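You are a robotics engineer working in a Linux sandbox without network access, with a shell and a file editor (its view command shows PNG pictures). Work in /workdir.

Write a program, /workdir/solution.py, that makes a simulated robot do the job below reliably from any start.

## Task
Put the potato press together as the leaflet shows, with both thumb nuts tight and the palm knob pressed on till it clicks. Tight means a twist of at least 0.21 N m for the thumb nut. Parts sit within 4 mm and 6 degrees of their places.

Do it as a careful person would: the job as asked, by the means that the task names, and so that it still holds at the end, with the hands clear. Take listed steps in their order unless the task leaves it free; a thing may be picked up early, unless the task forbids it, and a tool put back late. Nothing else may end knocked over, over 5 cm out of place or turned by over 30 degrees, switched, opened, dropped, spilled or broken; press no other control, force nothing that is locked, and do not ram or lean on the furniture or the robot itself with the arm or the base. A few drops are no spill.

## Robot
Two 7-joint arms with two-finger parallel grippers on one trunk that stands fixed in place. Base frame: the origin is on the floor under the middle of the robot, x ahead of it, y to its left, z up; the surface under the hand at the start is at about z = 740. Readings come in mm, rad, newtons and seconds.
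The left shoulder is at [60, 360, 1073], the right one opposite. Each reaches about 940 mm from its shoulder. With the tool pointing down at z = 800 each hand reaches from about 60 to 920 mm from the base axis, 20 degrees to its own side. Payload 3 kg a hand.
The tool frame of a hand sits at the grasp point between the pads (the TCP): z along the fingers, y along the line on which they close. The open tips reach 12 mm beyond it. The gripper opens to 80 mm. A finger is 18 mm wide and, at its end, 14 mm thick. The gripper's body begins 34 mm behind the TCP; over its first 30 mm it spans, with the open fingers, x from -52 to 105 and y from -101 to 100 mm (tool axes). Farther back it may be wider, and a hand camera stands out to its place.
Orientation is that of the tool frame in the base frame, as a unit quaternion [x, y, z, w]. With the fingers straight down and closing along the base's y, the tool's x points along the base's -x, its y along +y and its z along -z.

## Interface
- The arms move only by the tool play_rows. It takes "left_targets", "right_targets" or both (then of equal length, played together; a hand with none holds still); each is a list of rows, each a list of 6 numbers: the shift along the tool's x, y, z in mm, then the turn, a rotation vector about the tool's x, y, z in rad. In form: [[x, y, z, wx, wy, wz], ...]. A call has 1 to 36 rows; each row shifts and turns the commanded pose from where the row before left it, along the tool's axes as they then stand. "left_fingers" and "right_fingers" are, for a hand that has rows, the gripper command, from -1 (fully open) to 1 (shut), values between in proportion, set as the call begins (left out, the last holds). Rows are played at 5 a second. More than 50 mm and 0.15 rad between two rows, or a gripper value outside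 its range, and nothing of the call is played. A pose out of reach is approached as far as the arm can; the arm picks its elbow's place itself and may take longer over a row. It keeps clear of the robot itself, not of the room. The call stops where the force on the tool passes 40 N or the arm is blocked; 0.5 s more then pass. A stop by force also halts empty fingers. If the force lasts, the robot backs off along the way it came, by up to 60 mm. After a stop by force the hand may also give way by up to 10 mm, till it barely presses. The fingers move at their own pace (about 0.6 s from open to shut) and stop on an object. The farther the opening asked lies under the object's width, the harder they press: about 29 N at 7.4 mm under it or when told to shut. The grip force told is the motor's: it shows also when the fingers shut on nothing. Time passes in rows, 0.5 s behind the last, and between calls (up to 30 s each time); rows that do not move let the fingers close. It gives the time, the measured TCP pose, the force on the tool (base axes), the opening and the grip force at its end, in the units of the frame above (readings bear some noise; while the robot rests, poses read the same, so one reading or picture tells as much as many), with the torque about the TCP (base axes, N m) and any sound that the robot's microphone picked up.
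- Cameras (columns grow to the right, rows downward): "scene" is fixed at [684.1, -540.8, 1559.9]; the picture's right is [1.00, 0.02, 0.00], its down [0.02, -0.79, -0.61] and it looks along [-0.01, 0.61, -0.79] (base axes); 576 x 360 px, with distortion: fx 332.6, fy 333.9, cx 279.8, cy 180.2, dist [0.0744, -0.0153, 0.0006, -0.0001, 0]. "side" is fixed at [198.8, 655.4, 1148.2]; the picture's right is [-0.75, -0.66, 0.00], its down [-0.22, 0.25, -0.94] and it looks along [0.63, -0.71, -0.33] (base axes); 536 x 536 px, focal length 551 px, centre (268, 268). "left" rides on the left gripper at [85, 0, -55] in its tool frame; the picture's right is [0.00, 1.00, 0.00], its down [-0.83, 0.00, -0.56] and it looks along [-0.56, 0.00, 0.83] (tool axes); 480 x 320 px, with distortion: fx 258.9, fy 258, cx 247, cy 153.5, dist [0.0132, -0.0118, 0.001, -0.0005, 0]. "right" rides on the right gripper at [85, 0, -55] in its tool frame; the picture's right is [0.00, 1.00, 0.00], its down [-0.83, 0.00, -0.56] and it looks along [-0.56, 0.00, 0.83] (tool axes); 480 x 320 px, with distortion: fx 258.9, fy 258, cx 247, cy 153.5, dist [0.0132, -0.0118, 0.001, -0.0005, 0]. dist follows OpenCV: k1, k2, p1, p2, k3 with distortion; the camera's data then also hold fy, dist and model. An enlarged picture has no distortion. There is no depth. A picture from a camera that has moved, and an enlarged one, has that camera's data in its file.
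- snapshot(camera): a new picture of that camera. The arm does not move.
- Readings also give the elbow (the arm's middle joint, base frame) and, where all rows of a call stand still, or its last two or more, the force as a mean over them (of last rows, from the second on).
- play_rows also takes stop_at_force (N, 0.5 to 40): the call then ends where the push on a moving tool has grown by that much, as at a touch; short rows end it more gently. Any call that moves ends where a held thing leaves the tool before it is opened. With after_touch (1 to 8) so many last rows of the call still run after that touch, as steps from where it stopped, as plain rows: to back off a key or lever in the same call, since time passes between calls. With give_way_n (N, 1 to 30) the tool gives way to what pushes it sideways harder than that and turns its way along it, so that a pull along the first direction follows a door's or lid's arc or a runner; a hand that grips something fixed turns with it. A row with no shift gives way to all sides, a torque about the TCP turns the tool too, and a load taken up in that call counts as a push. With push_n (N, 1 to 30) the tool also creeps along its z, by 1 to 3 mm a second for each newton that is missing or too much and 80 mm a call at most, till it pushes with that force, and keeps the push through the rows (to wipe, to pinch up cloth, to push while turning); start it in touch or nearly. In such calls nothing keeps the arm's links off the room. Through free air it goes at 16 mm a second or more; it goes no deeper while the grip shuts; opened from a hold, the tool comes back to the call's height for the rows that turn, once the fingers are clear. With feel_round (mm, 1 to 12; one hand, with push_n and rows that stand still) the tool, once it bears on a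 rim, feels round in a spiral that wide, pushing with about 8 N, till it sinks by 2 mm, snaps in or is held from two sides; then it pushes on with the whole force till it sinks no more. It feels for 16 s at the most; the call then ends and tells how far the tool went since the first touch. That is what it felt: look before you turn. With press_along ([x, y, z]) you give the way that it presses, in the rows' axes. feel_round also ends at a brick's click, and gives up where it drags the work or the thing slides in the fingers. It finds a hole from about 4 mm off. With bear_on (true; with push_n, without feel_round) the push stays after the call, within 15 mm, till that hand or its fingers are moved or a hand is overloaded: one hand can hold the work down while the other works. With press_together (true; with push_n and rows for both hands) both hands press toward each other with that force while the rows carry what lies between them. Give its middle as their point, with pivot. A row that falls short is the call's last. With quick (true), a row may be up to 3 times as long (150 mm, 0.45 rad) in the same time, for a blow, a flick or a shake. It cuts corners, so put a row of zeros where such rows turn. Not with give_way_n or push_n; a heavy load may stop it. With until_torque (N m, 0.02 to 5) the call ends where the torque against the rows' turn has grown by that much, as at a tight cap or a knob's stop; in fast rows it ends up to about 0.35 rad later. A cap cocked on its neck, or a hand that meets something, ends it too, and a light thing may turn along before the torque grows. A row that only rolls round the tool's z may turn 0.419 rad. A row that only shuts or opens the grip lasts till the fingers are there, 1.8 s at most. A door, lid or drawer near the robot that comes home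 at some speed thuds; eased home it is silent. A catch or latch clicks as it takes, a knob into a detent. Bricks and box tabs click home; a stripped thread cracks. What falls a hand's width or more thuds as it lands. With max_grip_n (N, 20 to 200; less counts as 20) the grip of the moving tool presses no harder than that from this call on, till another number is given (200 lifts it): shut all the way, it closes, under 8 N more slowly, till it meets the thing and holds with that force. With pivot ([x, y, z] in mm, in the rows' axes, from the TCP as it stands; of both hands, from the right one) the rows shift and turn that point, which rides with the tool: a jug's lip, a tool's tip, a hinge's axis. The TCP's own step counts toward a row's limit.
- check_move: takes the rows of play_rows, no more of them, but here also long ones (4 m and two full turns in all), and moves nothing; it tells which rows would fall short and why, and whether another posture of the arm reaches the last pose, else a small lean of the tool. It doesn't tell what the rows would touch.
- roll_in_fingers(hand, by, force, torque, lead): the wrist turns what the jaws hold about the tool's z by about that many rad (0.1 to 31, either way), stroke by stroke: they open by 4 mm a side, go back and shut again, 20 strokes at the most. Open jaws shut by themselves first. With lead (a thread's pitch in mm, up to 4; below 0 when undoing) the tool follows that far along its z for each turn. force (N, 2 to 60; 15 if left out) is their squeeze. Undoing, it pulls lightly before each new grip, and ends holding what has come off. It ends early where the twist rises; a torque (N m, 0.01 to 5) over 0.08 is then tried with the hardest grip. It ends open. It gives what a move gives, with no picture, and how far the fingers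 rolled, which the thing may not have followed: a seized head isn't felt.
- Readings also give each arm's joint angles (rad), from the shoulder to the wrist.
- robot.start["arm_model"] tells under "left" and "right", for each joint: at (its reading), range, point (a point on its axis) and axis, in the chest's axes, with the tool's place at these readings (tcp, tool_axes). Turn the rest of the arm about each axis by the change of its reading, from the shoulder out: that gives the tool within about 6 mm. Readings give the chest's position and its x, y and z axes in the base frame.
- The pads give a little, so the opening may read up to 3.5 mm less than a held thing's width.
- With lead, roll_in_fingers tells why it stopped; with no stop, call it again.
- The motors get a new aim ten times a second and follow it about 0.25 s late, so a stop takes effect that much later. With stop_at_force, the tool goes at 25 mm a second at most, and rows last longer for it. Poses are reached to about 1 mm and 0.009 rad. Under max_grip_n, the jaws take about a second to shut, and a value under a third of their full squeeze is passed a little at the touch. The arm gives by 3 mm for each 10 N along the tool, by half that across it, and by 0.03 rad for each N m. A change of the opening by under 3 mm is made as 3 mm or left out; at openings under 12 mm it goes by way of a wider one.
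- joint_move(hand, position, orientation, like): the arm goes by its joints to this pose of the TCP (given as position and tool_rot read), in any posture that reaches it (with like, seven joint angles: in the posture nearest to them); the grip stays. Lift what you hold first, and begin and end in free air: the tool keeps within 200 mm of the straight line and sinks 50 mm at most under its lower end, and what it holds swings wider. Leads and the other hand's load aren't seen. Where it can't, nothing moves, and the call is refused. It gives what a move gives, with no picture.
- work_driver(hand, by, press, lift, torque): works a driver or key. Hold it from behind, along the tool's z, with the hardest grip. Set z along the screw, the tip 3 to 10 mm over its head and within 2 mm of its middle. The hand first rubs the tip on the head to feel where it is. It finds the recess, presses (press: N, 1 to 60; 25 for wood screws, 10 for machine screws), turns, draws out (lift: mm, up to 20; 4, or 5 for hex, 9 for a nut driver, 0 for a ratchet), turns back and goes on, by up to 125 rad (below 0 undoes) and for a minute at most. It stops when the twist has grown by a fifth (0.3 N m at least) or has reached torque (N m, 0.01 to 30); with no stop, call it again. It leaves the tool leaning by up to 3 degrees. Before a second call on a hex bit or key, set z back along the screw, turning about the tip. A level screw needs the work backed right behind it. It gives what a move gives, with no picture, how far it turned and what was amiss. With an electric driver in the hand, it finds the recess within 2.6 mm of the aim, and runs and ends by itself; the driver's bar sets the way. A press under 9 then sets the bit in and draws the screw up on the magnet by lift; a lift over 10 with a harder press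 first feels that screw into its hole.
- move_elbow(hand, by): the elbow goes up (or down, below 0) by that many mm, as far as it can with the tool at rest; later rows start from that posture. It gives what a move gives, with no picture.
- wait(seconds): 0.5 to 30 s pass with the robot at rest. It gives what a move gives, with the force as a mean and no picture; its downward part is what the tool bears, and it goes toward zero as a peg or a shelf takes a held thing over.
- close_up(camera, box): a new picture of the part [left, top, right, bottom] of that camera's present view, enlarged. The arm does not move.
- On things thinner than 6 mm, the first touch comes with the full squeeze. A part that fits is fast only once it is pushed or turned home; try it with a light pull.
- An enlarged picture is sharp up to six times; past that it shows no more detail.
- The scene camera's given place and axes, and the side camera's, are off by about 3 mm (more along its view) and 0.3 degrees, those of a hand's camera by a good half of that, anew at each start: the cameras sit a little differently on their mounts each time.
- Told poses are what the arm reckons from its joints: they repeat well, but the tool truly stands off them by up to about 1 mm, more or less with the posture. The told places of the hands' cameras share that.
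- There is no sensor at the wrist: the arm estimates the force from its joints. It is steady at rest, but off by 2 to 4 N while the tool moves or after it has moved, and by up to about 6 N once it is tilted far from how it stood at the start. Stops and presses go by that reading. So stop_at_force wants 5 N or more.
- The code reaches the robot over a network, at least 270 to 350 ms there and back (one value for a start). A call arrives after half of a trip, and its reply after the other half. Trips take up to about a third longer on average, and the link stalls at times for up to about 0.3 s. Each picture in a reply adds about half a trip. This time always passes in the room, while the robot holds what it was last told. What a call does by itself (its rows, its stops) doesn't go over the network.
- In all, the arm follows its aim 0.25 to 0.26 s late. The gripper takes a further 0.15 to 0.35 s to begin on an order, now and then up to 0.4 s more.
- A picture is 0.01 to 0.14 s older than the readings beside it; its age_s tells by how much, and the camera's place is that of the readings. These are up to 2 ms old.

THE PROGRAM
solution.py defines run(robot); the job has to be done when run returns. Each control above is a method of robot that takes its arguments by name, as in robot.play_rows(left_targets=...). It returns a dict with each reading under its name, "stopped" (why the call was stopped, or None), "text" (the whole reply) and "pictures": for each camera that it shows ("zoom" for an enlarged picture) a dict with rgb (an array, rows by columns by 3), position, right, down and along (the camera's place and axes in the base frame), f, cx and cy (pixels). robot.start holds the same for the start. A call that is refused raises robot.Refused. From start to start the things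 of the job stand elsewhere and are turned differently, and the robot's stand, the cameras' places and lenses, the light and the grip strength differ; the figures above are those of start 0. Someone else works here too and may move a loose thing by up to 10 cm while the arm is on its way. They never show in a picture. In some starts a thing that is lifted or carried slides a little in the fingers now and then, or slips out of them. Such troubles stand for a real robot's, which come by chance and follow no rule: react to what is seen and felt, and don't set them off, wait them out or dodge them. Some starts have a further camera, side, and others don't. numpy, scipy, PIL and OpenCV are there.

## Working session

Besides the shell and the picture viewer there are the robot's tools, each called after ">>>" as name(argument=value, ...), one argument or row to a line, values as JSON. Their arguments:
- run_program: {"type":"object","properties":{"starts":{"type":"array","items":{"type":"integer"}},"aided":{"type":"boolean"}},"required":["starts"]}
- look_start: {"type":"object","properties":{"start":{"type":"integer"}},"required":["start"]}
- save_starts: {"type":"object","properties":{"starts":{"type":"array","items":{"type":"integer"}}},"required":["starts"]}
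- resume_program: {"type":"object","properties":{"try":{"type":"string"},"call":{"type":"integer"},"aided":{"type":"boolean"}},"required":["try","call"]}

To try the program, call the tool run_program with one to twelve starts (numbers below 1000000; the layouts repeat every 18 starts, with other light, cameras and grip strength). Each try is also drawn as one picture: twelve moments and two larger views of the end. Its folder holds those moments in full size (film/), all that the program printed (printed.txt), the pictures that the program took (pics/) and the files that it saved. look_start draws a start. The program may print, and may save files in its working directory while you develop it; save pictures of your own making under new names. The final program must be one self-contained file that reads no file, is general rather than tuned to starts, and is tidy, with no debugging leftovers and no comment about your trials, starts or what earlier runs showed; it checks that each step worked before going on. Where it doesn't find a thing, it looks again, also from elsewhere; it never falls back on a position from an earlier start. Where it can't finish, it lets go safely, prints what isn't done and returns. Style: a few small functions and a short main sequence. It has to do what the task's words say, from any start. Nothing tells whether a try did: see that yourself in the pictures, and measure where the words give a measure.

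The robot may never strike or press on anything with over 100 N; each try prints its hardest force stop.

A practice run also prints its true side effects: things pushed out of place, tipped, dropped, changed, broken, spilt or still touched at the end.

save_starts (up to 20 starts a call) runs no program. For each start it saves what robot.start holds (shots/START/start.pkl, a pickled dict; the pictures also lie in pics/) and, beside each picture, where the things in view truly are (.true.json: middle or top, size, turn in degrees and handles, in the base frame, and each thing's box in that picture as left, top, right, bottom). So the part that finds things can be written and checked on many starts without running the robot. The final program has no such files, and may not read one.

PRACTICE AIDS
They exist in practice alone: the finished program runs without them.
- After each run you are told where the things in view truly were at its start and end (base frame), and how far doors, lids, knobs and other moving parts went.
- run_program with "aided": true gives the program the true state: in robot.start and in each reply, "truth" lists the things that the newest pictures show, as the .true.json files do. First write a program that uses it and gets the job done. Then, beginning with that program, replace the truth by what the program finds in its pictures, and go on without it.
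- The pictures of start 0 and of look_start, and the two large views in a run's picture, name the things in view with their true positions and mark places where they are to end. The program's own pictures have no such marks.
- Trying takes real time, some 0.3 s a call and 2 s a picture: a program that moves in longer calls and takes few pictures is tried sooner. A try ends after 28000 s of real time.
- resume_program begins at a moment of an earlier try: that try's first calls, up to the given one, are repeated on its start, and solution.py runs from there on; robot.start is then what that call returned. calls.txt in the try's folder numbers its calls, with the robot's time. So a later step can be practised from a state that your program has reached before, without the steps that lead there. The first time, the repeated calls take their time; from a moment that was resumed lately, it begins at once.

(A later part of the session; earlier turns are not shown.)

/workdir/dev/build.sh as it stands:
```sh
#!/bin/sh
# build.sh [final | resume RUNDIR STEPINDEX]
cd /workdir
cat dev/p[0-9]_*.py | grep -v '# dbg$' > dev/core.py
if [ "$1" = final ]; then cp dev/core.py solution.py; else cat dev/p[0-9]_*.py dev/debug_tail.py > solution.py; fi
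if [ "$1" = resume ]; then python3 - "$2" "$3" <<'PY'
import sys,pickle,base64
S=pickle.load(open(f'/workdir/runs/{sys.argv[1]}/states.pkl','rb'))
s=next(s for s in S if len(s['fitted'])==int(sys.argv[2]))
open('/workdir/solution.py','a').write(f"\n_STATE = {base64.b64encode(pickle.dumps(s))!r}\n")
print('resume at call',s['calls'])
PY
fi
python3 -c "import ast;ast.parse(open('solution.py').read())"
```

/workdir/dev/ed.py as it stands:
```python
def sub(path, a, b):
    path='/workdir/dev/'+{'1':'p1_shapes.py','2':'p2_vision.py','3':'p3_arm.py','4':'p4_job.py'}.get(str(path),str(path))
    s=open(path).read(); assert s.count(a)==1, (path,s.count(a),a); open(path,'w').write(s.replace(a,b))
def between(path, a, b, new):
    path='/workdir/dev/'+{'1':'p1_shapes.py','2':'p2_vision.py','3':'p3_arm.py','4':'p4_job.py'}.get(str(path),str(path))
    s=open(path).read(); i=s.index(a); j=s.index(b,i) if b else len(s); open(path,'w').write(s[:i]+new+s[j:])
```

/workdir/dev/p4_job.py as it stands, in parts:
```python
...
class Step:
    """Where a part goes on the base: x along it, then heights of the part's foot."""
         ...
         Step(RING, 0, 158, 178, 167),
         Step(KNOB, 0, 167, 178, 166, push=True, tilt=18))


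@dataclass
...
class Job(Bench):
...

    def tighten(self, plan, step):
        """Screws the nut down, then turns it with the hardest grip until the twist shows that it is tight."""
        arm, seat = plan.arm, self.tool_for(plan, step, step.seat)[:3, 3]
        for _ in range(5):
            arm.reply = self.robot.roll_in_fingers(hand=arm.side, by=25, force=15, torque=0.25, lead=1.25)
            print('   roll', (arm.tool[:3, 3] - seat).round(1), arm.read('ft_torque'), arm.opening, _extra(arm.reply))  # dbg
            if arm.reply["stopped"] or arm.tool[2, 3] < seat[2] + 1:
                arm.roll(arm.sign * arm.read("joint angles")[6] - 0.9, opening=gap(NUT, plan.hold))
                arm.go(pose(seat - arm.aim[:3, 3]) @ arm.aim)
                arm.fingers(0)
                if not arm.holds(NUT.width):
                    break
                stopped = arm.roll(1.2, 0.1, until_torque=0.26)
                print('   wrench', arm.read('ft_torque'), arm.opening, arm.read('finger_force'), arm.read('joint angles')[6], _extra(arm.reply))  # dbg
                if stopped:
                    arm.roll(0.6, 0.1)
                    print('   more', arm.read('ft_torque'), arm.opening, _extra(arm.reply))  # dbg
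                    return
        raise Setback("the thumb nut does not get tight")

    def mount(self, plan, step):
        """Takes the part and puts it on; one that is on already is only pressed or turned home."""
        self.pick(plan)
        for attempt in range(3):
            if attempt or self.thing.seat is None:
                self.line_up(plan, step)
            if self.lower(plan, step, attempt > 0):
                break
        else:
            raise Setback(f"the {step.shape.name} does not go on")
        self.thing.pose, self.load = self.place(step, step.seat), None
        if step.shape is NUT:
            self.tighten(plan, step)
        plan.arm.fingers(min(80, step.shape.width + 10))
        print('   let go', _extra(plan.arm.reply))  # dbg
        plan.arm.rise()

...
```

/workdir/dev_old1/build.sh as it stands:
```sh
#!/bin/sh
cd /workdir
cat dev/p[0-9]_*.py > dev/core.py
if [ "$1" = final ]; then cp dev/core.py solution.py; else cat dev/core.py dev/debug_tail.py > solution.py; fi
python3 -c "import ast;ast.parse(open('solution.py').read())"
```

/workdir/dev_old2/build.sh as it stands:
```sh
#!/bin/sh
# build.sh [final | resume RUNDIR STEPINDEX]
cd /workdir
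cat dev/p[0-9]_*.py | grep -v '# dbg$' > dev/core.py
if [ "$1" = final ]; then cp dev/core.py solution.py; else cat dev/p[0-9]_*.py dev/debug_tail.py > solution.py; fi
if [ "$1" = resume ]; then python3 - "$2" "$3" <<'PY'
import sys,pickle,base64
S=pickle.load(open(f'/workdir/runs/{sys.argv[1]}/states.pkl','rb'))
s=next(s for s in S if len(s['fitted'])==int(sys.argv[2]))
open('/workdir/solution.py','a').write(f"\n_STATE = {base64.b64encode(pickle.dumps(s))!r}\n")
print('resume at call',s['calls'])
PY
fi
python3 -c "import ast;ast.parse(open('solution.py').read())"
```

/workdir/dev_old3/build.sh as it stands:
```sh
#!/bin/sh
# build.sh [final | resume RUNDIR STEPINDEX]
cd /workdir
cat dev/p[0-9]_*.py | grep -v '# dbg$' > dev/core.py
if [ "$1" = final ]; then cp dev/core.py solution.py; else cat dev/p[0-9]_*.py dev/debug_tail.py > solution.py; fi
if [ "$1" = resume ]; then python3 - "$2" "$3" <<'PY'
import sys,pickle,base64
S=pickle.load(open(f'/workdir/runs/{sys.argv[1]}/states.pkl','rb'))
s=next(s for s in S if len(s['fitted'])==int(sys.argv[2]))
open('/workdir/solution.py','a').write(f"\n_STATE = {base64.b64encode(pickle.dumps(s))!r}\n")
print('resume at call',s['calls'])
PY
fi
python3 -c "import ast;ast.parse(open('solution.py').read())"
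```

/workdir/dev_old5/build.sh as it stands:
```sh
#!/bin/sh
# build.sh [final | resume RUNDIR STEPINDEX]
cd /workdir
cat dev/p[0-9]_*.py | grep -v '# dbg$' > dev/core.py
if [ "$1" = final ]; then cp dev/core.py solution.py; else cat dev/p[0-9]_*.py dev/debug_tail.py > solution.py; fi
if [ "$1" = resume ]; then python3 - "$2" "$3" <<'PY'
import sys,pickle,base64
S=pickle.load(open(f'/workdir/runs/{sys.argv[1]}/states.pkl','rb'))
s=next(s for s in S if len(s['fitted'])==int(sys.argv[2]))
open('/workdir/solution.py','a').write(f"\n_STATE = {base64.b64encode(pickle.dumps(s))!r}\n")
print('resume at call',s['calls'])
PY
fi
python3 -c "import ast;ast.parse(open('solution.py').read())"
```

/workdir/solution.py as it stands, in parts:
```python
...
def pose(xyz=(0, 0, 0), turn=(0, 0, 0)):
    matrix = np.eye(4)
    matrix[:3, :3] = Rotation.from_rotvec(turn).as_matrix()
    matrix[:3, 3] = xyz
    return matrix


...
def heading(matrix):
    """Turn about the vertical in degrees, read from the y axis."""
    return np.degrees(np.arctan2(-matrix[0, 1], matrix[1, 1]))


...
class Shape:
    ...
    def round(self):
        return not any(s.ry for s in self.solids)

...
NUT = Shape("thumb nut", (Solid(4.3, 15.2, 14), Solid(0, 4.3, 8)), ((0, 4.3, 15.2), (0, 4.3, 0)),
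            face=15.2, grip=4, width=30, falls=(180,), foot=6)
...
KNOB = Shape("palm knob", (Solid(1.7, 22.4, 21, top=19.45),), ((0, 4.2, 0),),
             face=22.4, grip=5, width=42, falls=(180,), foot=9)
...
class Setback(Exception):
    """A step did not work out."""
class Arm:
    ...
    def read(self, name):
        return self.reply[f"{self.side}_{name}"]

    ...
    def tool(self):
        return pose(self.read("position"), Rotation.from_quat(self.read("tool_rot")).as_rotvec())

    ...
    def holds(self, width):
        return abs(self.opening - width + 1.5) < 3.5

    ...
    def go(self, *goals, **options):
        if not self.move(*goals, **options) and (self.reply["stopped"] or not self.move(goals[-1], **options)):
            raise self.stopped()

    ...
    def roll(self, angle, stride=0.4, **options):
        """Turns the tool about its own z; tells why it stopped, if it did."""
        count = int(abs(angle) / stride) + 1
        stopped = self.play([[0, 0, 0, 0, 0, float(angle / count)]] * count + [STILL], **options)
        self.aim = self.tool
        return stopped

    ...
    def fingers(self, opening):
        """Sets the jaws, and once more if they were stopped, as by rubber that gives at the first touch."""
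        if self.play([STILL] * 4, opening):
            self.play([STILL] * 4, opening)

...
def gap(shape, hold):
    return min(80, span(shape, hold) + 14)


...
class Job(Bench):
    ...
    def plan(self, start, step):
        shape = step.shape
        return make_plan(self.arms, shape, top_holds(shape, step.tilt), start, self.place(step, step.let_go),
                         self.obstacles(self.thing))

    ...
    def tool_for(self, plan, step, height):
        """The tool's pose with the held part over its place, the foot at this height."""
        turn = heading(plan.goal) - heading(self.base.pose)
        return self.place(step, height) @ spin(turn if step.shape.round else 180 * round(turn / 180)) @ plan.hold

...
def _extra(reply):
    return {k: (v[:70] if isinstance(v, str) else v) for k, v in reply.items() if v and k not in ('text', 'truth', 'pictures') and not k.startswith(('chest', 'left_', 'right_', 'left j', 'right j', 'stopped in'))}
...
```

```bash
cd /workdir && ls runs | tail -15; for d in runs/027_start7[0-8] runs/027_start69; do echo == $d; grep -hE "^   (roll|wrench|more)" $d/printed.txt | cut -c1-420; done
```

```text
026_start64
026_start65
026_start66
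026_start67
026_start68
027_start69
027_start70
027_start71
027_start72
027_start73
027_start74
027_start75
027_start76
027_start77
027_start78
== runs/027_start70
   roll [0.1 0.7 3.3] [-0.05, 0.37, 0.06] 45.6 {'time': 535.9, 'fingers rolled': 17.977, 'strokes': 7}
   roll [-0.1  0.8  0.2] [0.11, 0.25, 0.11] 45.6 {'time': 601.6, 'fingers rolled': 15.708, 'strokes': 6}
   wrench [-0.16, 0.25, 0.15] 29.1 41.5 0.407 {'time': 610.7}
   roll [ 0.7  0.6 -0.7] [0.05, 0.24, 0.07] 45.7 {'stopped': 'the twist at the wrist rose to the torque asked for', 'time': 638.0, 'fingers rolled': 3.089, 'strokes': 4}
   wrench [-0.32, 0.26, -0.05] 28.6 41.7 -0.829 {'stopped': 'stopped in row 2 (right hand): the torque grew by the amount asked; th', 'time': 643.9}
   more [0.02, 0.05, 0.36] 29.1 {'time': 646.1}
   roll [-0.1  0.7  4.5] [-0.17, 0.12, 0.13] 44.7 {'time': 750.2, 'fingers rolled': 19.024, 'strokes': 7}
   roll [-0.2  0.5  2.8] [-0.12, 0.17, 0.2] 44.7 {'time': 815.7, 'fingers rolled': 15.708, 'strokes': 6}
   roll [-0.1  0.7  2.1] [-0.03, 0.02, 0.06] 44.7 {'stopped': 'the twist at the wrist rose to the torque asked for', 'time': 851.2, 'fingers rolled': 3.037, 'strokes': 4}
   wrench [0.41, 0.31, 0.32] 28.6 41.7 0.799 {'stopped': 'stopped in row 2 (left hand): the torque grew by the amount asked; the', 'time': 857.6}
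   more [0.09, 0.07, 0.58] 28.6 {'time': 859.8}
== runs/027_start71
   roll [-1.3 -0.5  4.4] [-0.38, 0.11, 0.12] 45.4 {'time': 659.8, 'fingers rolled': 17.977, 'strokes': 7}
   roll [-1.5  0.3  2.5] [-0.23, -0.08, 0.26] 45.9 {'time': 726.1, 'fingers rolled': 15.533, 'strokes': 6}
   roll [-1.7 -0.5  1.8] [0.03, 0.05, 0.22] 45.1 {'stopped': 'the twist at the wrist rose to the torque asked for', 'time': 796.6, 'fingers rolled': 7.348, 'strokes': 8}
   wrench [-0.11, -0.06, 0.09] 29.1 44.1 -1.009 {'stopped': 'stopped in row 2 (right hand): the torque grew by the amount asked; th', 'time': 803.1}
   more [-0.21, -0.1, 0.55] 28.6 {'time': 805.3}
   roll [ 0.  -0.4  2.1] [0.14, -0.32, 0.11] 44.8 {'time': 994.3, 'fingers rolled': 18.85, 'strokes': 7}
   roll [-0.5 -0.1 -0.9] [-0.16, -0.14, 0.12] 44.8 {'time': 1058.3, 'fingers rolled': 15.708, 'strokes': 6}
   wrench [-0.29, -0.31, 0.16] 28.6 44.5 0.291 {'stopped': 'stopped in row 5 (left hand): the torque grew by the amount asked; the', 'time': 1066.5}
   more [-0.08, -0.12, 0.15] 28.6 {'time': 1068.6}
== runs/027_start72
   roll [ 0.2 -0.4  4.4] [0.1, 0.07, -0.03] 45.1 {'time': 686.2, 'fingers rolled': 17.977, 'strokes': 7}
   roll [ 0.1 -0.3  2.4] [0.06, -0.08, -0.07] 44.9 {'time': 751.4, 'fingers rolled': 15.708, 'strokes': 6}
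   roll [0.2 0.  1.2] [0.02, -0.1, 0.09] 44.9 {'stopped': 'the twist at the wrist rose to the torque asked for', 'time': 811.1, 'fingers rolled': 5.62, 'strokes': 7}
   wrench [0.1, -0.09, -0.28] 29.3 44.0 -0.834 {'stopped': 'stopped in row 2 (right hand): the torque grew by the amount asked; th', 'time': 817.1}
   more [-0.06, 0.01, 0.27] 29.0 {'time': 819.5}
   roll [ 0.3 -0.4  3.8] [0.0, 0.22, -0.04] 44.6 {'time': 950.0, 'fingers rolled': 18.85, 'strokes': 7}
   roll [ 0.3 -0.   0.6] [-0.12, 0.08, 0.1] 44.9 {'time': 1013.8, 'fingers rolled': 15.708, 'strokes': 6}
   wrench [0.01, 0.21, 0.13] 28.6 44.0 -0.461 {'time': 1025.2}
   roll [-0.1 -0.9 -1. ] [-0.05, 0.14, 0.04] 44.9 {'stopped': 'the twist at the wrist rose to the torque asked for', 'time': 1041.9, 'fingers rolled': 2.251, 'strokes': 3}
   wrench [-0.28, 0.1, -0.01] 28.6 44.1 0.201 {'stopped': 'stopped in row 8 (left hand): the torque grew by the amount asked; the', 'time': 1050.8}
   more [-0.13, -0.03, 0.58] 28.6 {'time': 1053.0}
== runs/027_start73
   roll [-0.6 -0.6  3.6] [-0.03, 0.01, -0.09] 45.3 {'time': 549.5, 'fingers rolled': 17.977, 'strokes': 7}
   roll [-0.4  0.1  0.3] [-0.02, -0.14, -0.03] 45.3 {'time': 614.1, 'fingers rolled': 15.708, 'strokes': 6}
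   wrench [-0.13, 0.04, -0.07] 28.6 36.6 0.407 {'time': 623.1}
   roll [-0.3 -0.7 -0.6] [-0.08, -0.07, -0.08] 44.9 {'stopped': 'the twist at the wrist rose to the torque asked for', 'time': 648.6, 'fingers rolled': 2.967, 'strokes': 4}
   wrench [-0.08, -0.04, -0.35] 28.6 37.1 -0.712 {'stopped': 'stopped in row 3 (right hand): the torque grew by the amount asked; th', 'time': 654.5}
   more [-0.1, -0.1, 0.05] 28.6 {'time': 656.7}
   roll [-0.7  0.4  4.3] [-0.01, 0.24, 0.08] 44.7 {'time': 796.5, 'fingers rolled': 18.85, 'strokes': 7}
   roll [-0.2  0.2  2. ] [0.14, 0.22, 0.13] 44.7 {'time': 859.8, 'fingers rolled': 15.708, 'strokes': 6}
   roll [-0.2 -0.8  1.4] [0.28, 0.18, 0.11] 44.9 {'stopped': 'the twist at the wrist rose to the torque asked for', 'time': 894.6, 'fingers rolled': 3.211, 'strokes': 4}
   wrench [0.29, 0.05, -0.19] 28.6 37.0 0.78 {'stopped': 'stopped in row 2 (left hand): the torque grew by the amount asked; the', 'time': 900.9}
   more [0.29, 0.11, 0.2] 28.6 {'time': 903.1}
== runs/027_start74
   roll [-1.1 -0.6  4.5] [-0.04, -0.07, -0.08] 45.4 {'time': 670.5, 'fingers rolled': 17.977, 'strokes': 7}
   roll [-1.1 -0.2  1.8] [-0.3, -0.01, -0.11] 45.4 {'time': 735.0, 'fingers rolled': 15.708, 'strokes': 6}
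   roll [-1.2  0.1  1.3] [0.19, -0.04, -0.12] 45.9 {'stopped': 'the twist at the wrist rose to the torque asked for', 'time': 780.3, 'fingers rolled': 4.555, 'strokes': 5}
   wrench [0.2, 0.12, -0.37] 28.6 38.2 -0.73 {'stopped': 'stopped in row 3 (right hand): the torque grew by the amount asked; th', 'time': 786.6}
   more [0.2, -0.01, -0.03] 28.6 {'time': 788.8}
   roll [-0.8  0.1  5.2] [-0.05, 0.05, 0.01] 44.8 {'time': 919.3, 'fingers rolled': 18.85, 'strokes': 7}
   roll [-1.4  1.6  3.1] [0.27, 0.25, -0.33] 44.8 {'time': 982.5, 'fingers rolled': 15.708, 'strokes': 6}
   roll [-0.9  0.7  2.2] [0.13, -0.08, -0.04] 44.8 {'stopped': 'the twist at the wrist rose to the torque asked for', 'time': 1017.2, 'fingers rolled': 3.211, 'strokes': 4}
   wrench [0.22, -0.18, -0.16] 28.6 38.1 0.756 {'stopped': 'stopped in row 3 (left hand): the torque grew by the amount asked; the', 'time': 1023.6}
   more [0.67, 0.13, -0.14] 28.6 {'time': 1025.8}
== runs/027_start75
   roll [0.9 0.2 3.9] [0.16, -0.19, 0.04] 44.7 {'time': 619.9, 'fingers rolled': 17.977, 'strokes': 7}
   roll [ 1.1 -0.  -0. ] [0.07, -0.26, 0.12] 44.7 {'time': 683.1, 'fingers rolled': 15.708, 'strokes': 6}
   wrench [-0.03, -0.26, 0.07] 28.8 37.8 0.398 {'time': 694.0}
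   roll [ 1.  -0.2  0.7] [0.22, -0.22, 0.05] 45.9 {'stopped': 'the twist at the wrist rose to the torque asked for', 'time': 720.4, 'fingers rolled': 2.967, 'strokes': 4}
   wrench [-0.02, -0.47, 0.07] 29.1 37.0 -0.871 {'stopped': 'stopped in row 2 (right hand): the torque grew by the amount asked; th', 'time': 726.2}
   more [0.01, -0.38, 0.41] 28.8 {'time': 728.5}
   roll [0.  0.  2.3] [-0.34, -0.25, 0.09] 44.7 {'time': 866.5, 'fingers rolled': 18.85, 'strokes': 7}
   roll [-0.8  0.3 -0.7] [-0.27, 0.07, 0.11] 44.7 {'time': 930.1, 'fingers rolled': 15.708, 'strokes': 6}
   wrench [0.24, -0.12, 0.04] 28.5 37.9 -0.457 {'time': 941.4}
   roll [-0.8  0.4 -0.4] [-0.19, 0.14, 0.09] 44.7 {'stopped': 'the twist at the wrist rose to the torque asked for', 'time': 957.2, 'fingers rolled': 1.868, 'strokes': 3}
   wrench [-0.2, -0.26, 0.01] 29.1 37.2 0.757 {'stopped': 'stopped in row 2 (left hand): the torque grew by the amount asked; the', 'time': 964.2}
   more [0.06, -0.05, 0.35] 29.1 {'time': 966.5}
== runs/027_start76
   roll [ 0.5 -0.4  3.9] [-0.08, 0.1, -0.08] 44.8 {'time': 1375.2, 'fingers rolled': 19.024, 'strokes': 7}
   roll [ 0.8 -0.6  0.3] [-0.19, 0.31, -0.15] 44.8 {'time': 1438.4, 'fingers rolled': 15.708, 'strokes': 6}
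   wrench [-0.03, 0.18, -0.13] 29.1 40.2 -0.475 {'time': 1448.8}
   roll [ 0.5 -0.3 -0.7] [-0.17, 0.22, -0.11] 45.6 {'stopped': 'the twist at the wrist rose to the torque asked for', 'time': 1464.8, 'fingers rolled': 1.868, 'strokes': 3}
   wrench [-0.1, 0.3, -0.21] 29.1 39.9 0.738 {'stopped': 'stopped in row 2 (left hand): the torque grew by the amount asked; the', 'time': 1471.6}
   more [-0.07, 0.16, 0.33] 29.1 {'time': 1473.8}
   roll [1.9 0.8 4. ] [-0.29, -0.04, 0.08] 45.4 {'time': 1745.5, 'fingers rolled': 17.977, 'strokes': 7}
   roll [1.6 1.  0.6] [-0.22, -0.08, -0.01] 45.6 {'time': 1810.6, 'fingers rolled': 15.708, 'strokes': 6}
   wrench [0.14, 0.01, 0.05] 29.1 39.6 0.408 {'time': 1819.8}
   roll [ 0.7  1.  -1.8] [-0.15, -0.05, 0.04] 45.1 {'stopped': 'the twist at the wrist rose to the torque asked for', 'time': 1859.0, 'fingers rolled': 4.381, 'strokes': 6}
   wrench [0.16, 0.04, -0.14] 28.8 40.3 -0.14 {'stopped': 'stopped in row 9 (right hand): the torque grew by the amount asked; th', 'time': 1866.9}
   more [-0.18, -0.07, 0.42] 29.1 {'time': 1869.1}
== runs/027_start77
   roll [0.2 0.6 4.8] [-0.04, 0.03, 0.03] 44.6 {'time': 591.1, 'fingers rolled': 17.977, 'strokes': 7}
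   roll [0.2 0.4 1.7] [-0.21, -0.21, -0.04] 44.6 {'time': 655.0, 'fingers rolled': 15.708, 'strokes': 6}
   roll [ 0.3 -0.2  0.5] [-0.06, -0.25, -0.26] 45.0 {'stopped': 'the twist at the wrist rose to the torque asked for', 'time': 691.2, 'fingers rolled': 4.084, 'strokes': 4}
   wrench [0.09, -0.03, -0.21] 29.0 43.8 -0.885 {'stopped': 'stopped in row 2 (right hand): the torque grew by the amount asked; th', 'time': 696.7}
   more [-0.46, -0.38, 0.26] 28.6 {'time': 698.9}
   roll [ 0.1 -0.5  2.7] [0.14, 0.11, 0.03] 45.6 {'time': 1187.3, 'fingers rolled': 18.85, 'strokes': 7}
   roll [ 0.4 -0.8  0. ] [0.14, -0.07, 0.03] 45.8 {'time': 1253.8, 'fingers rolled': 15.708, 'strokes': 6}
   wrench [-0.04, 0.2, 0.11] 28.5 43.8 -0.449 {'time': 1263.6}
   roll [ 0.1 -0.3 -0.3] [-0.06, 0.08, 0.06] 45.0 {'stopped': 'the twist at the wrist rose to the torque asked for', 'time': 1279.4, 'fingers rolled': 2.234, 'strokes': 3}
   wrench [-0.04, -0.21, -0.24] 28.5 42.3 0.648 {'stopped': 'stopped in row 3 (left hand): the torque grew by the amount asked; the', 'time': 1286.3}
   more [-0.32, -0.17, 0.03] 28.5 {'time': 1288.5}
== runs/027_start78
   roll [0.3 1.6 5.1] [-0.02, -0.04, -0.07] 44.7 {'time': 529.3, 'fingers rolled': 17.977, 'strokes': 7}
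   roll [0.3 1.4 1.6] [0.07, 0.01, 0.06] 44.7 {'time': 592.3, 'fingers rolled': 15.708, 'strokes': 6}
   roll [0.  0.6 0.6] [-0.06, -0.06, 0.01] 44.8 {'stopped': 'the twist at the wrist rose to the torque asked for', 'time': 627.9, 'fingers rolled': 4.084, 'strokes': 4}
   wrench [-0.06, 0.17, -0.08] 29.1 30.8 -0.89 {'stopped': 'stopped in row 2 (right hand): the torque grew by the amount asked; th', 'time': 633.5}
   more [0.0, -0.06, 0.18] 29.2 {'time': 635.7}
   roll [-0.7  0.6  3.2] [0.15, -0.08, 0.05] 44.7 {'time': 766.9, 'fingers rolled': 19.024, 'strokes': 7}
   roll [-0.1 -0.  -0.1] [0.37, -0.06, 0.31] 44.7 {'time': 830.1, 'fingers rolled': 15.533, 'strokes': 6}
   wrench [0.28, 0.03, 0.01] 28.6 30.9 -0.466 {'time': 839.9}
   roll [-0.6  1.1 -0.7] [0.15, -0.16, -0.02] 44.8 {'stopped': 'the twist at the wrist rose to the torque asked for', 'time': 888.3, 'fingers rolled': 3.91, 'strokes': 7}
   wrench [0.43, -0.06, 0.15] 29.2 30.7 -0.18 {'time': 897.2}
   roll [-0.7  0.4 -0.5] [0.15, -0.2, -0.03] 46.0 {'stopped': 'the twist at the wrist rose to the torque asked for', 'time': 940.7, 'fingers rolled': 8.221, 'strokes': 5}
   wrench [-0.04, -0.03, 0.21] 28.7 30.8 -0.073 {'stopped': 'stopped in row 11 (left hand): the torque grew by the amount asked; th', 'time': 949.5}
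   more [0.27, 0.1, 0.41] 29.0 {'time': 951.7}
== runs/027_start69
   roll [0.2 1.2 5.3] [0.32, -0.02, -0.15] 45.4 {'time': 635.4, 'fingers rolled': 17.977, 'strokes': 7}
   roll [0.2 0.3 3.7] [-0.01, -0.01, -0.23] 45.4 {'time': 698.5, 'fingers rolled': 15.708, 'strokes': 6}
   roll [0.1 0.5 3.3] [0.2, 0.01, -0.09] 46.1 {'stopped': 'the twist at the wrist rose to the torque asked for', 'time': 735.3, 'fingers rolled': 4.102, 'strokes': 4}
   wrench [0.09, 0.19, -0.2] 28.8 26.9 -0.696 {'stopped': 'stopped in row 4 (right hand): the torque grew by the amount asked; th', 'time': 741.3}
   more [0.14, 0.08, 0.18] 28.6 {'time': 743.5}
   roll [-0.6  0.1  3.8] [0.07, -0.12, -0.03] 45.6 {'time': 873.5, 'fingers rolled': 19.024, 'strokes': 7}
   roll [ 0.2 -0.9  1.9] [0.09, 0.04, 0.04] 45.6 {'time': 937.9, 'fingers rolled': 15.708, 'strokes': 6}
   roll [-0.6 -0.2  0.8] [0.08, 0.21, 0.16] 46.1 {'stopped': 'the twist at the wrist rose to the torque asked for', 'time': 1015.0, 'fingers rolled': 12.2, 'strokes': 8}
   wrench [0.1, 0.3, -0.1] 28.8 25.3 0.691 {'stopped': 'stopped in row 3 (left hand): the torque grew by the amount asked; the', 'time': 1021.1}
   more [-0.35, 0.19, 0.42] 28.8 {'time': 1023.3}
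```

```bash
cd /workdir && cp -r dev dev_old6 && dev/build.sh resume 027_start69 8 && cat >> solution.py <<'EOF'

def _stroke(self, plan, seat, tag):
    arm = plan.arm
    z = lambda: arm.read('ft_torque')[2]
    arm.roll(arm.sign * arm.read("joint angles")[6] - 0.9, opening=gap(NUT, plan.hold))
    arm.go(pose(seat - arm.aim[:3, 3]) @ arm.aim)
    a = z()
    arm.fingers(0)
    b = z()
    h0 = heading(arm.tool)
    stopped = arm.roll(0.8, 0.1, until_torque=0.26)
    c = z(); h1 = heading(arm.tool)
    arm.roll(0.6, 0.1)
    d = [z()]
    for _ in range(2):
        arm.reply = self.robot.wait(seconds=1); d.append(z())
    f = arm.read('finger_force')
    arm.fingers(gap(NUT, plan.hold))
    e = [z()]
    for _ in range(2):
        arm.reply = self.robot.wait(seconds=1); e.append(z())
    print('   X', tag, 'open', a, 'shut', b, 'stop', (stopped or '')[11:17], round((h0 - h1) % 360), c, 'more', d, 'opened', e, 'grip', f)
def _tighten(self, plan, step):
    arm, seat = plan.arm, self.tool_for(plan, step, step.seat)[:3, 3]
    for k in range(5):
        arm.reply = self.robot.roll_in_fingers(hand=arm.side, by=25, force=15, torque=0.25, lead=1.25)
        print('   roll', (arm.tool[:3, 3] - seat).round(1), arm.read('ft_torque'), arm.opening, _extra(arm.reply))
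        if k == 0:
            for i in range(4): _stroke(self, plan, arm.tool[:3, 3] - (0, 0, 0.3), 'free')
        if arm.reply["stopped"]:
            for i in range(7): _stroke(self, plan, seat, 'tight')
            return
Job.tighten = _tighten
STEPS = STEPS[:10]
EOF
grep -n "thumb nut" runs/027_start69/printed.txt | head
```

```text
resume at call 246
89:thumb nut -70 time 539.5 call 246
103:thumb nut 70 time 749.8 call 275
```

>>> resume_program(
  try="027_start69",
  call=246,
  aided=true,
)

```text
start 69: the program ran to its end; ended at 1314 s after 278 calls; force stops 0; side effects: none; picture: runs/028_start69/film.png
truly, at the start (base frame, mm): press base middle [746.0, -5.0, 825.0], turned -91.0 degrees; mash cup middle [756.0, 157.0, 759.0], turned -89.0 degrees; spacer sleeve middle [612.0, 108.0, 761.0], turned -6.0 degrees; spacer sleeve middle [543.0, 132.0, 761.0], turned 103.0 degrees; hopper cradle middle [637.0, -20.0, 746.0], turned -90.0 degrees; ricing disc middle [666.0, 280.0, 761.0], turned -85.0 degrees; hopper tube middle [776.0, 338.0, 770.0], turned 139.0 degrees; press plunger middle [578.0, 214.0, 797.0], turned 133.0 degrees; bridge bar middle [549.0, -70.0, 746.0], turned -104.0 degrees; buffer ring middle [548.0, -237.0, 744.0], turned 76.0 degrees; thumb nut middle [716.0, -346.0, 747.0], turned -44.0 degrees; thumb nut middle [781.0, -279.0, 747.0], turned 69.0 degrees; palm knob middle [773.0, -205.0, 752.0], turned 112.0 degrees; disc rest middle [666.0, 280.0, 750.0], turned -85.0 degrees; rack rod middle [695.0, 413.0, 762.0], turned 0.0 degrees; rack rod middle [695.0, 446.0, 762.0], turned 0.0 degrees
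truly, at the end (base frame, mm): press base middle [746.0, -4.0, 825.0], turned -91.0 degrees; mash cup middle [747.0, -4.0, 769.0], turned -105.0 degrees; spacer sleeve middle [747.0, 66.0, 777.0], turned 2.0 degrees; spacer sleeve middle [745.0, -75.0, 777.0], turned 83.0 degrees; hopper cradle middle [746.0, -3.0, 804.0], turned -90.0 degrees; ricing disc middle [746.0, -3.0, 802.0], turned -108.0 degrees; hopper tube middle [746.0, -3.0, 834.0], turned 105.0 degrees; press plunger middle [746.0, -3.0, 861.0], turned 124.0 degrees; bridge bar middle [746.0, -4.0, 892.0], turned -91.0 degrees; buffer ring middle [548.0, -237.0, 744.0], turned 76.0 degrees; thumb nut middle [745.0, -74.0, 905.0], turned -40.0 degrees; thumb nut middle [747.0, 66.0, 905.0], turned 58.0 degrees; palm knob middle [773.0, -205.0, 752.0], turned 112.0 degrees; rack rod middle [695.0, 413.0, 762.0], turned 0.0 degrees; rack rod middle [695.0, 446.0, 762.0], turned 0.0 degrees; rack rod middle [695.0, 479.0, 762.0], turned 0.0 degrees
```

```bash
cd /workdir && ls runs | tail -2 && grep -hE "^   (roll|X|HEARD)|thumb" runs/028_start69/printed.txt | cut -c1-260
```

```text
027_start78
028_start69
thumb nut -70 time 0 call 246
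   roll [0.8 0.8 5.2] [0.02, 0.19, -0.09] 45.4 {'time': 634.1, 'fingers rolled': 17.977, 'strokes': 7}
   X free open -0.33 shut -0.34 stop row 9  41 -0.16 more [-0.14, -0.16, -0.17] opened [-0.12, -0.13, -0.12] grip 26.9
   X free open -0.17 shut -0.17 stop  46 -0.21 more [-0.18, -0.19, -0.19] opened [-0.15, -0.15, -0.16] grip 27.0
   X free open -0.14 shut -0.12 stop  46 -0.17 more [-0.04, -0.03, -0.07] opened [-0.07, -0.06, -0.06] grip 27.6
   X free open -0.05 shut -0.06 stop  46 -0.24 more [-0.2, -0.2, -0.18] opened [-0.24, -0.23, -0.23] grip 26.5
   roll [0.9 1.4 1. ] [-0.04, -0.01, -0.26] 45.1 {'stopped': 'the twist at the wrist rose to the torque asked for', 'time': 779.7, 'fingers rolled': 14.032, 'strokes': 7}
   X tight open -0.23 shut -0.22 stop row 4  11 -0.49 more [0.01, -0.07, -0.06] opened [-0.22, -0.22, -0.23] grip 25.6
   X tight open -0.04 shut 0.01 stop row 3  11 -0.29 more [0.12, 0.02, 0.03] opened [-0.22, -0.23, -0.22] grip 26.8
   X tight open -0.19 shut -0.27 stop row 3  11 -0.39 more [-0.02, 0.03, -0.02] opened [-0.19, -0.19, -0.2] grip 26.6
   X tight open -0.35 shut -0.46 stop row 3  11 -0.56 more [0.14, -0.01, 0.13] opened [-0.16, -0.17, -0.16] grip 25.1
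   X tight open -0.29 shut -0.31 stop row 3  12 -0.5 more [0.02, -0.13, -0.12] opened [-0.26, -0.27, -0.27] grip 26.7
   X tight open -0.07 shut 0.0 stop  45 0.06 more [0.07, 0.04, 0.05] opened [-0.12, -0.14, -0.13] grip 26.0
   X tight open -0.21 shut -0.18 stop row 3  10 -0.28 more [0.05, -0.05, -0.05] opened [-0.24, -0.23, -0.23] grip 26.7
thumb nut 70 time 910.9 call 379
   roll [-0.  -0.6  4.3] [-0.16, 0.19, 0.06] 45.6 {'time': 1037.3, 'fingers rolled': 19.024, 'strokes': 7}
   X free open 0.1 shut 0.04 stop  45 0.11 more [0.16, 0.15, 0.17] opened [0.15, 0.16, 0.14] grip 26.7
   X free open 0.09 shut 0.09 stop  46 0.18 more [0.06, 0.05, 0.06] opened [0.18, 0.19, 0.19] grip 27.3
   X free open 0.04 shut 0.04 stop  46 0.06 more [0.1, 0.09, 0.11] opened [0.06, 0.06, 0.06] grip 27.2
   X free open 0.05 shut 0.07 stop  45 0.11 more [0.08, 0.06, 0.05] opened [0.04, 0.03, 0.03] grip 27.1
   roll [-0.3 -0.2  0.4] [-0.03, 0.11, 0.09] 44.9 {'stopped': 'the twist at the wrist rose to the torque asked for', 'time': 1177.9, 'fingers rolled': 13.334, 'strokes': 7}
   X tight open 0.14 shut -0.01 stop row 4  8 -0.12 more [0.32, 0.01, 0.19] opened [0.04, 0.04, 0.04] grip 27.0
   X tight open 0.09 shut 0.1 stop row 3  12 0.0 more [0.32, 0.39, 0.35] opened [0.1, 0.09, 0.11] grip 25.4
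   X tight open 0.19 shut 0.14 stop row 4  13 0.0 more [0.29, 0.39, 0.13] opened [0.04, 0.06, 0.06] grip 26.3
   X tight open 0.07 shut 0.16 stop row 5  16 0.14 more [0.26, 0.0, -0.02] opened [-0.03, -0.02, -0.03] grip 26.8
   X tight open 0.13 shut 0.12 stop row 4  13 -0.11 more [0.39, 0.08, 0.15] opened [0.05, 0.04, 0.05] grip 25.4
   X tight open 0.18 shut 0.29 stop row 4  13 -0.09 more [0.44, 0.16, 0.16] opened [0.18, 0.17, 0.19] grip 25.4
   X tight open 0.1 shut 0.09 stop row 4  13 -0.12 more [0.45, 0.2, 0.44] opened [0.11, 0.11, 0.13] grip 27.5
```

```bash
cd /workdir/dev && cat ed.py && python3 - <<'EOF'
from ed import *
between(4, '    def tighten(self, plan, step):', '    def mount(self, plan, step):', '''    def wrench(self, plan, seat):
        """Turns the nut on with the hardest grip; returns the twist that leaves the wrist as the jaws open."""
        arm, opening = plan.arm, gap(NUT, plan.hold)
        arm.roll(arm.sign * arm.read("joint angles")[6] - 0.9, opening=opening)
        arm.go(pose(seat - arm.aim[:3, 3]) @ arm.aim)
        arm.fingers(0)
        if not arm.holds(NUT.width):
            raise Setback("the thumb nut is not in the hand")
        arm.roll(0.8, 0.1)
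        twist, grip = arm.read("ft_torque")[2], arm.read('finger_force')  # dbg
        twist = arm.read("ft_torque")[2]
        arm.fingers(opening)
        print('   wrench', round(twist - arm.read("ft_torque")[2], 2), 'grip', grip, _extra(arm.reply))  # dbg
        return twist - arm.read("ft_torque")[2]

    def tighten(self, plan, step):
        """Screws the nut down, until two of three strokes with the hardest grip show that it is tight."""
        arm, seat = plan.arm, self.tool_for(plan, step, step.seat)[:3, 3]
        for _ in range(6):
            arm.reply = self.robot.roll_in_fingers(hand=arm.side, by=25, force=15, torque=0.25, lead=1.25)
            print('   roll', (arm.tool[:3, 3] - seat).round(1), arm.read('ft_torque'), arm.opening, _extra(arm.reply))  # dbg
            down = arm.reply["stopped"] or arm.tool[2, 3] < seat[2] + 1
            if down and np.median([self.wrench(plan, seat) for _ in range(3)]) >= TIGHT:
                return
        raise Setback("the thumb nut does not get tight")

''')
sub(4, '''         Step(KNOB, 0, 167, 178, 166, push=True, tilt=18))
''', '''         Step(KNOB, 0, 167, 178, 166, push=True, tilt=18))
TIGHT = 0.21    # N m
''')
EOF
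cd /workdir && sed -n '/def wrench/,/def mount/p' dev/p4_job.py && dev/build.sh resume 027_start71 8 && cat >> solution.py <<'EOF'

_t0 = Job.tighten
def _t(self, plan, step):
    _t0(self, plan, step)
    seat = self.tool_for(plan, step, step.seat)[:3, 3]
    for _ in range(8): self.wrench(plan, seat)
Job.tighten = _t
STEPS = STEPS[:10]
EOF
```

```text
def sub(path, a, b):
    path='/workdir/dev/'+{'1':'p1_shapes.py','2':'p2_vision.py','3':'p3_arm.py','4':'p4_job.py'}.get(str(path),str(path))
    s=open(path).read(); assert s.count(a)==1, (path,s.count(a),a); open(path,'w').write(s.replace(a,b))
def between(path, a, b, new):
    path='/workdir/dev/'+{'1':'p1_shapes.py','2':'p2_vision.py','3':'p3_arm.py','4':'p4_job.py'}.get(str(path),str(path))
    s=open(path).read(); i=s.index(a); j=s.index(b,i) if b else len(s); open(path,'w').write(s[:i]+new+s[j:])
    def wrench(self, plan, seat):
        """Turns the nut on with the hardest grip; returns the twist that leaves the wrist as the jaws open."""
        arm, opening = plan.arm, gap(NUT, plan.hold)
        arm.roll(arm.sign * arm.read("joint angles")[6] - 0.9, opening=opening)
        arm.go(pose(seat - arm.aim[:3, 3]) @ arm.aim)
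        arm.fingers(0)
        if not arm.holds(NUT.width):
            raise Setback("the thumb nut is not in the hand")
        arm.roll(0.8, 0.1)
        twist, grip = arm.read("ft_torque")[2], arm.read('finger_force')  # dbg
        twist = arm.read("ft_torque")[2]
        arm.fingers(opening)
        print('   wrench', round(twist - arm.read("ft_torque")[2], 2), 'grip', grip, _extra(arm.reply))  # dbg
        return twist - arm.read("ft_torque")[2]

    def tighten(self, plan, step):
        """Screws the nut down, until two of three strokes with the hardest grip show that it is tight."""
        arm, seat = plan.arm, self.tool_for(plan, step, step.seat)[:3, 3]
        for _ in range(6):
            arm.reply = self.robot.roll_in_fingers(hand=arm.side, by=25, force=15, torque=0.25, lead=1.25)
            print('   roll', (arm.tool[:3, 3] - seat).round(1), arm.read('ft_torque'), arm.opening, _extra(arm.reply))  # dbg
            down = arm.reply["stopped"] or arm.tool[2, 3] < seat[2] + 1
            if down and np.median([self.wrench(plan, seat) for _ in range(3)]) >= TIGHT:
                return
        raise Setback("the thumb nut does not get tight")

    def mount(self, plan, step):
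resume at call 262
```

>>> resume_program(
  try="027_start71",
  call=262,
  aided=true,
)

```text
start 71: the program ran to its end; ended at 981 s after 102 calls; force stops 0; side effects: none; picture: runs/029_start71/film.png
truly, at the start (base frame, mm): press base middle [756.0, -10.0, 825.0], turned -91.0 degrees; mash cup middle [643.0, 184.0, 759.0], turned -95.0 degrees; spacer sleeve middle [657.0, 369.0, 761.0], turned -68.0 degrees; spacer sleeve middle [706.0, 355.0, 761.0], turned 137.0 degrees; hopper cradle middle [640.0, 23.0, 746.0], turned -92.0 degrees; ricing disc middle [677.0, 279.0, 761.0], turned -74.0 degrees; hopper tube middle [586.0, 299.0, 770.0], turned -106.0 degrees; press plunger middle [761.0, 282.0, 797.0], turned -1.0 degrees; bridge bar middle [549.0, 105.0, 746.0], turned -103.0 degrees; buffer ring middle [621.0, -270.0, 744.0], turned 62.0 degrees; thumb nut middle [704.0, -280.0, 747.0], turned 110.0 degrees; thumb nut middle [775.0, -165.0, 747.0], turned -151.0 degrees; palm knob middle [607.0, -109.0, 752.0], turned 15.0 degrees; disc rest middle [677.0, 279.0, 750.0], turned -74.0 degrees; rack rod middle [695.0, 463.0, 762.0], turned 0.0 degrees; rack rod middle [695.0, 496.0, 762.0], turned 0.0 degrees
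truly, at the end (base frame, mm): press base middle [756.0, -10.0, 825.0], turned -91.0 degrees; mash cup middle [756.0, -10.0, 769.0], turned -121.0 degrees; spacer sleeve middle [757.0, 60.0, 777.0], turned -117.0 degrees; spacer sleeve middle [755.0, -81.0, 777.0], turned 103.0 degrees; hopper cradle middle [755.0, -10.0, 804.0], turned -91.0 degrees; ricing disc middle [756.0, -10.0, 802.0], turned -91.0 degrees; hopper tube middle [755.0, -9.0, 833.0], turned -146.0 degrees; press plunger middle [755.0, -9.0, 861.0], turned -20.0 degrees; bridge bar middle [756.0, -10.0, 892.0], turned -90.0 degrees; buffer ring middle [621.0, -270.0, 744.0], turned 62.0 degrees; thumb nut middle [755.0, -80.0, 905.0], turned 102.0 degrees; thumb nut middle [775.0, -165.0, 747.0], turned -151.0 degrees; palm knob middle [607.0, -109.0, 752.0], turned 15.0 degrees; disc rest middle [677.0, 279.0, 750.0], turned -74.0 degrees; press leaflet middle [936.0, 30.0, 873.0], turned -90.0 degrees
```

```bash
cd /workdir && ls runs | tail -1 && grep -hE "^   (roll|wrench|HEARD|check)|thumb" runs/029_start71/printed.txt | cut -c1-220
```

```text
029_start71
thumb nut -70 time 0 call 262
   roll [-0.8  0.4  3.8] [-0.17, -0.06, 0.23] 45.4 {'time': 656.8, 'fingers rolled': 17.977, 'strokes': 7}
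   roll [-0.9 -0.8  1.7] [-0.13, 0.15, 0.24] 46.2 {'time': 722.3, 'fingers rolled': 15.708, 'strokes': 6}
   roll [-1.3 -0.2  1.3] [-0.03, 0.1, 0.24] 45.6 {'stopped': 'the twist at the wrist rose to the torque asked for', 'time': 761.7, 'fingers rolled': 4.485, 'strokes': 4}
   wrench 0.05 grip 44.0 {'time': 771.2}
   wrench -0.23 grip 44.4 {'time': 781.2}
   wrench -0.01 grip 44.2 {'time': 790.7}
   roll [-0.1  0.4  0.7] [0.14, -0.1, 0.19] 45.1 {'stopped': 'the twist at the wrist rose to the torque asked for', 'time': 804.1, 'fingers rolled': 0.035, 'strokes': 2}
   wrench -0.08 grip 41.0 {'time': 813.6}
   wrench -0.06 grip 41.4 {'time': 823.3}
   wrench -0.05 grip 44.3 {'time': 832.6}
   roll [-1.4  0.3  0.7] [-0.05, 0.03, 0.11] 45.1 {'stopped': 'the twist at the wrist rose to the torque asked for', 'time': 856.0, 'fingers rolled': 1.065, 'strokes': 4}
   wrench 0.3 grip 43.8 {'time': 865.9}
   wrench 0.01 grip 44.4 {'time': 875.5}
   wrench -0.13 grip 43.3 {'time': 885.2}
   roll [-0.3 -0.1 -0.5] [0.06, 0.12, 0.14] 45.1 {'stopped': 'the twist at the wrist rose to the torque asked for', 'time': 910.1, 'fingers rolled': 1.065, 'strokes': 4}
   wrench 0.25 grip 44.3 {'time': 920.0}
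   wrench -0.2 grip 43.9 {'time': 929.5}
   wrench -0.08 grip 41.5 {'time': 938.9}
the thumb nut does not get tight
```

```bash
cd /workdir/dev && python3 - <<'EOF'
from ed import *
between(4, '    def wrench(self, plan, seat):', '    def mount(self, plan, step):', '''    def wrench(self, plan, seat, back):
        """Turns the nut on by one stroke with the hardest grip; tells whether the twist was that of a tight nut."""
        arm = plan.arm
        arm.roll(arm.sign * arm.read("joint angles")[6] - back, opening=gap(NUT, plan.hold))
        arm.go(pose(seat - arm.aim[:3, 3]) @ arm.aim)
        arm.fingers(0)
        if not arm.holds(NUT.width):
            raise Setback("the thumb nut is not in the hand")
        tight = arm.roll(1.2, 0.1, until_torque=TIGHT)
        print('   wrench', arm.read('ft_torque')[2], arm.opening, arm.read('finger_force'), _extra(arm.reply))  # dbg
        if tight:
            arm.roll(0.65, 0.1)     # the stop springs back a little
        return tight

    def tighten(self, plan, step):
        """Screws the nut down until three strokes in a row find it tight, as the twist reads unsteadily."""
        arm, seat = plan.arm, self.tool_for(plan, step, step.seat)[:3, 3]
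        for _ in range(7):
            arm.reply = self.robot.roll_in_fingers(hand=arm.side, by=25, force=15, torque=TIGHT, lead=1.25)
            print('   roll', (arm.tool[:3, 3] - seat).round(1), arm.read('ft_torque'), arm.opening, _extra(arm.reply))  # dbg
            down = arm.reply["stopped"] or arm.tool[2, 3] < seat[2] + 1
            if down and all(self.wrench(plan, seat, back) for back in (0.9, 1.05, 1.2)):
                return
        raise Setback("the thumb nut does not get tight")

''')
sub(4, 'TIGHT = 0.21    # N m\n', 'TIGHT = 0.26    # N m, with a margin\n')
EOF
cd /workdir && dev/build.sh resume 027_start71 8 && echo "STEPS = STEPS[:10]" >> solution.py; grep -n "" runs/027_start71/printed.txt | sed -n '/hopper cradle 0/,/ricing disc 0/p' | cut -c1-330
```

```text
resume at call 262
31:hopper cradle 0 time 223.8 call 88
32:   pick left [640.8  22.8 753.5] -52.0 tilt 0.0 cost 11.4
33:   seen [-0.57  0.15 -0.  ] 0.79 [ 0.5  0.8  0.   1.7 -0.   0.7 -0.4]
34:   grip 73.1 43.9 [ 0.55 -0.15 -0.19] 0.77 bias [-0.2 -0.2  0.3] [-0.1  0.4  0.5]
35:   held [0.01 0.07 0.08] [-0.3  0.1  0.3] 0.72 73.1 #23 true [0.0, 0.0] z -0 tilt 0
36:   base [756.06 -10.2  739.92] 89.38 0.07 0.76
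37:   down [2.000e-01 1.000e-01 1.462e+02] [0.7, -0.6, 1.8] {'stopped': 'stopped in row 2 (left hand): the force on the tool changed by as much', 'time': 248.9}
38:   down [  0.3   0.  146.1] [0.3, -0.1, 0.7] {'stopped': 'stopped in row 1 (left hand): the force on the tool changed by as much', 'time': 250.3}
39:   held [-0.16  0.03 -2.77] [-0.3  0.4  0.9] 0.48 72.2 #25 true [-0.0, -0.0] z -1 tilt 1
40:   base [756.11 -10.27 740.  ] 89.27 0.07 0.61
41:   down [ -0.2  -0.3 169.7] [1.2, -1.2, -0.6] {'stopped': 'stopped in row 1 (left hand): the force on the tool changed by as much', 'time': 263.7}
42:   down [ -0.3  -0.4 169.6] [0.9, -1.2, -1.2] {'stopped': 'stopped in row 1 (left hand): the force on the tool changed by as much', 'time': 265.2}
43:   feel [ -1.2  -1.7 158.7] [1.0, -0.6, -0.5] {'stopped': 'stopped in row 15 (left hand): it sank and bears again, or is held fro', 'time': 269.2, 'the left tool went since the first touch': [1.1, 0.2, -11.1]}
44:   held [ 0.94 -0.03 -0.79] [ 1.1 -4.6  0.2] 0.46 72.2 #27 true [-0.0, 1.0] z -11 tilt 7
45:   base [756.3  -10.6  740.03] 89.29 0.11 0.66
46:   down [  0.4  -0.5 168.5] [1.7, 0.0, -1.7] {'stopped': 'stopped in row 1 (left hand): the force on the tool changed by as much', 'time': 278.3}
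47:   down [ -0.8  -0.8 158.3] [-0.1, 0.3, 1.0] {'stopped': 'stopped in row 2 (left hand): the force on the tool changed by as much', 'time': 280.2}
48:   feel [ 0.2  1.3 77.4] [0.4, -0.2, -1.5] {'time': 291.1, 'the left tool went since the first touch': [-1.0, 0.1, -80.4]}
49:the hopper cradle does not go on
50:   !! at 291.1 call 127 [('right', [430.0, -420.0, 1060.0], 80.1, {'time': 41.7}), ('left', [756.0, -11.0, 835.0], 72.2, {'time': 291.1, 'the left tool went since the first touch': [-1.0, 0.1, -80.4]})]
51:   !! truth [('cradle', [756.0, -10.0, 825.0], 8)]
52:survey leaflet [840.  29.] 0.96 bar [549. 105.] 0.93 knob [ 608. -110.] 0.90 nut [ 705. -280.] 0.84 nut [ 775. -165.] 0.83 tube [586. 299.] 0.74 disc [677. 279.] 0.94 ring [ 622. -270.] 0.76 plunger [762. 281.] 0.61 rest [677. 279.] 0.00
53:   examine [([641.0, 23.0, 739.0], 0, 0.83, 2987), ([641.0, 23.0, 750.0], 179, 0.83, 2652)] #30 true [-1.0, 0.0] z 0 tilt 0
54:   backdrop 0.04 True
55:   pick left [640.2  22.8 753.5] -48.0 tilt 0.0 cost 9.7
56:   seen [ 0.22 -0.29 -0.  ] 0.8 [ 0.4  0.8  0.2  1.7 -0.2  0.7 -0.2]
57:   grip 73.1 44.1 [ 0.33 -0.32 -0.19] 0.76 bias [-0.1 -0.1  0.2] [-0.2  0.4  0.4]
58:   held [0.03 0.09 0.07] [-0.3  0.1  0.3] 0.73 73.1 #35 true [-0.0, 0.0] z -0 tilt 0
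59:   base [756.12 -10.33 739.92] 89.36 0.11 0.75
60:   down [-0.7 -0.1 57.9] [-0.7, -0.2, 2.1] {'time': 398.2}
61:   let go {'time': 400.2}
62:   check [-0.8 -0.9 -1.6] 0.4 0.71 #37 true [-0.0, 0.0] z 0 tilt 0
63:ricing disc 0 time 405.4 call 179
```

>>> resume_program(
  try="027_start71",
  call=262,
  aided=true,
)

```text
start 71: the program ran to its end; ended at 1056 s after 96 calls; force stops 0; side effects: none; picture: runs/030_start71/film.png
truly, at the start (base frame, mm): press base middle [756.0, -10.0, 825.0], turned -91.0 degrees; mash cup middle [643.0, 184.0, 759.0], turned -95.0 degrees; spacer sleeve middle [657.0, 369.0, 761.0], turned -68.0 degrees; spacer sleeve middle [706.0, 355.0, 761.0], turned 137.0 degrees; hopper cradle middle [640.0, 23.0, 746.0], turned -92.0 degrees; ricing disc middle [677.0, 279.0, 761.0], turned -74.0 degrees; hopper tube middle [586.0, 299.0, 770.0], turned -106.0 degrees; press plunger middle [761.0, 282.0, 797.0], turned -1.0 degrees; bridge bar middle [549.0, 105.0, 746.0], turned -103.0 degrees; buffer ring middle [621.0, -270.0, 744.0], turned 62.0 degrees; thumb nut middle [704.0, -280.0, 747.0], turned 110.0 degrees; thumb nut middle [775.0, -165.0, 747.0], turned -151.0 degrees; palm knob middle [607.0, -109.0, 752.0], turned 15.0 degrees; disc rest middle [677.0, 279.0, 750.0], turned -74.0 degrees; rack rod middle [695.0, 463.0, 762.0], turned 0.0 degrees; rack rod middle [695.0, 496.0, 762.0], turned 0.0 degrees
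truly, at the end (base frame, mm): press base middle [756.0, -10.0, 825.0], turned -91.0 degrees; mash cup middle [756.0, -10.0, 769.0], turned -121.0 degrees; spacer sleeve middle [757.0, 60.0, 777.0], turned -117.0 degrees; spacer sleeve middle [755.0, -81.0, 777.0], turned 103.0 degrees; hopper cradle middle [755.0, -10.0, 804.0], turned -91.0 degrees; hopper tube middle [755.0, -9.0, 833.0], turned -146.0 degrees; press plunger middle [755.0, -9.0, 861.0], turned -20.0 degrees; bridge bar middle [757.0, -10.0, 892.0], turned -91.0 degrees; buffer ring middle [621.0, -270.0, 744.0], turned 62.0 degrees; thumb nut middle [755.0, -80.0, 905.0], turned 99.0 degrees; thumb nut middle [757.0, 60.0, 905.0], turned -161.0 degrees; palm knob middle [607.0, -109.0, 752.0], turned 15.0 degrees; rack rod middle [695.0, 463.0, 762.0], turned 0.0 degrees; rack rod middle [695.0, 496.0, 762.0], turned 0.0 degrees; rack rod middle [695.0, 529.0, 762.0], turned 0.0 degrees; rod rest middle [695.0, 512.0, 751.0], turned -90.0 degrees
```

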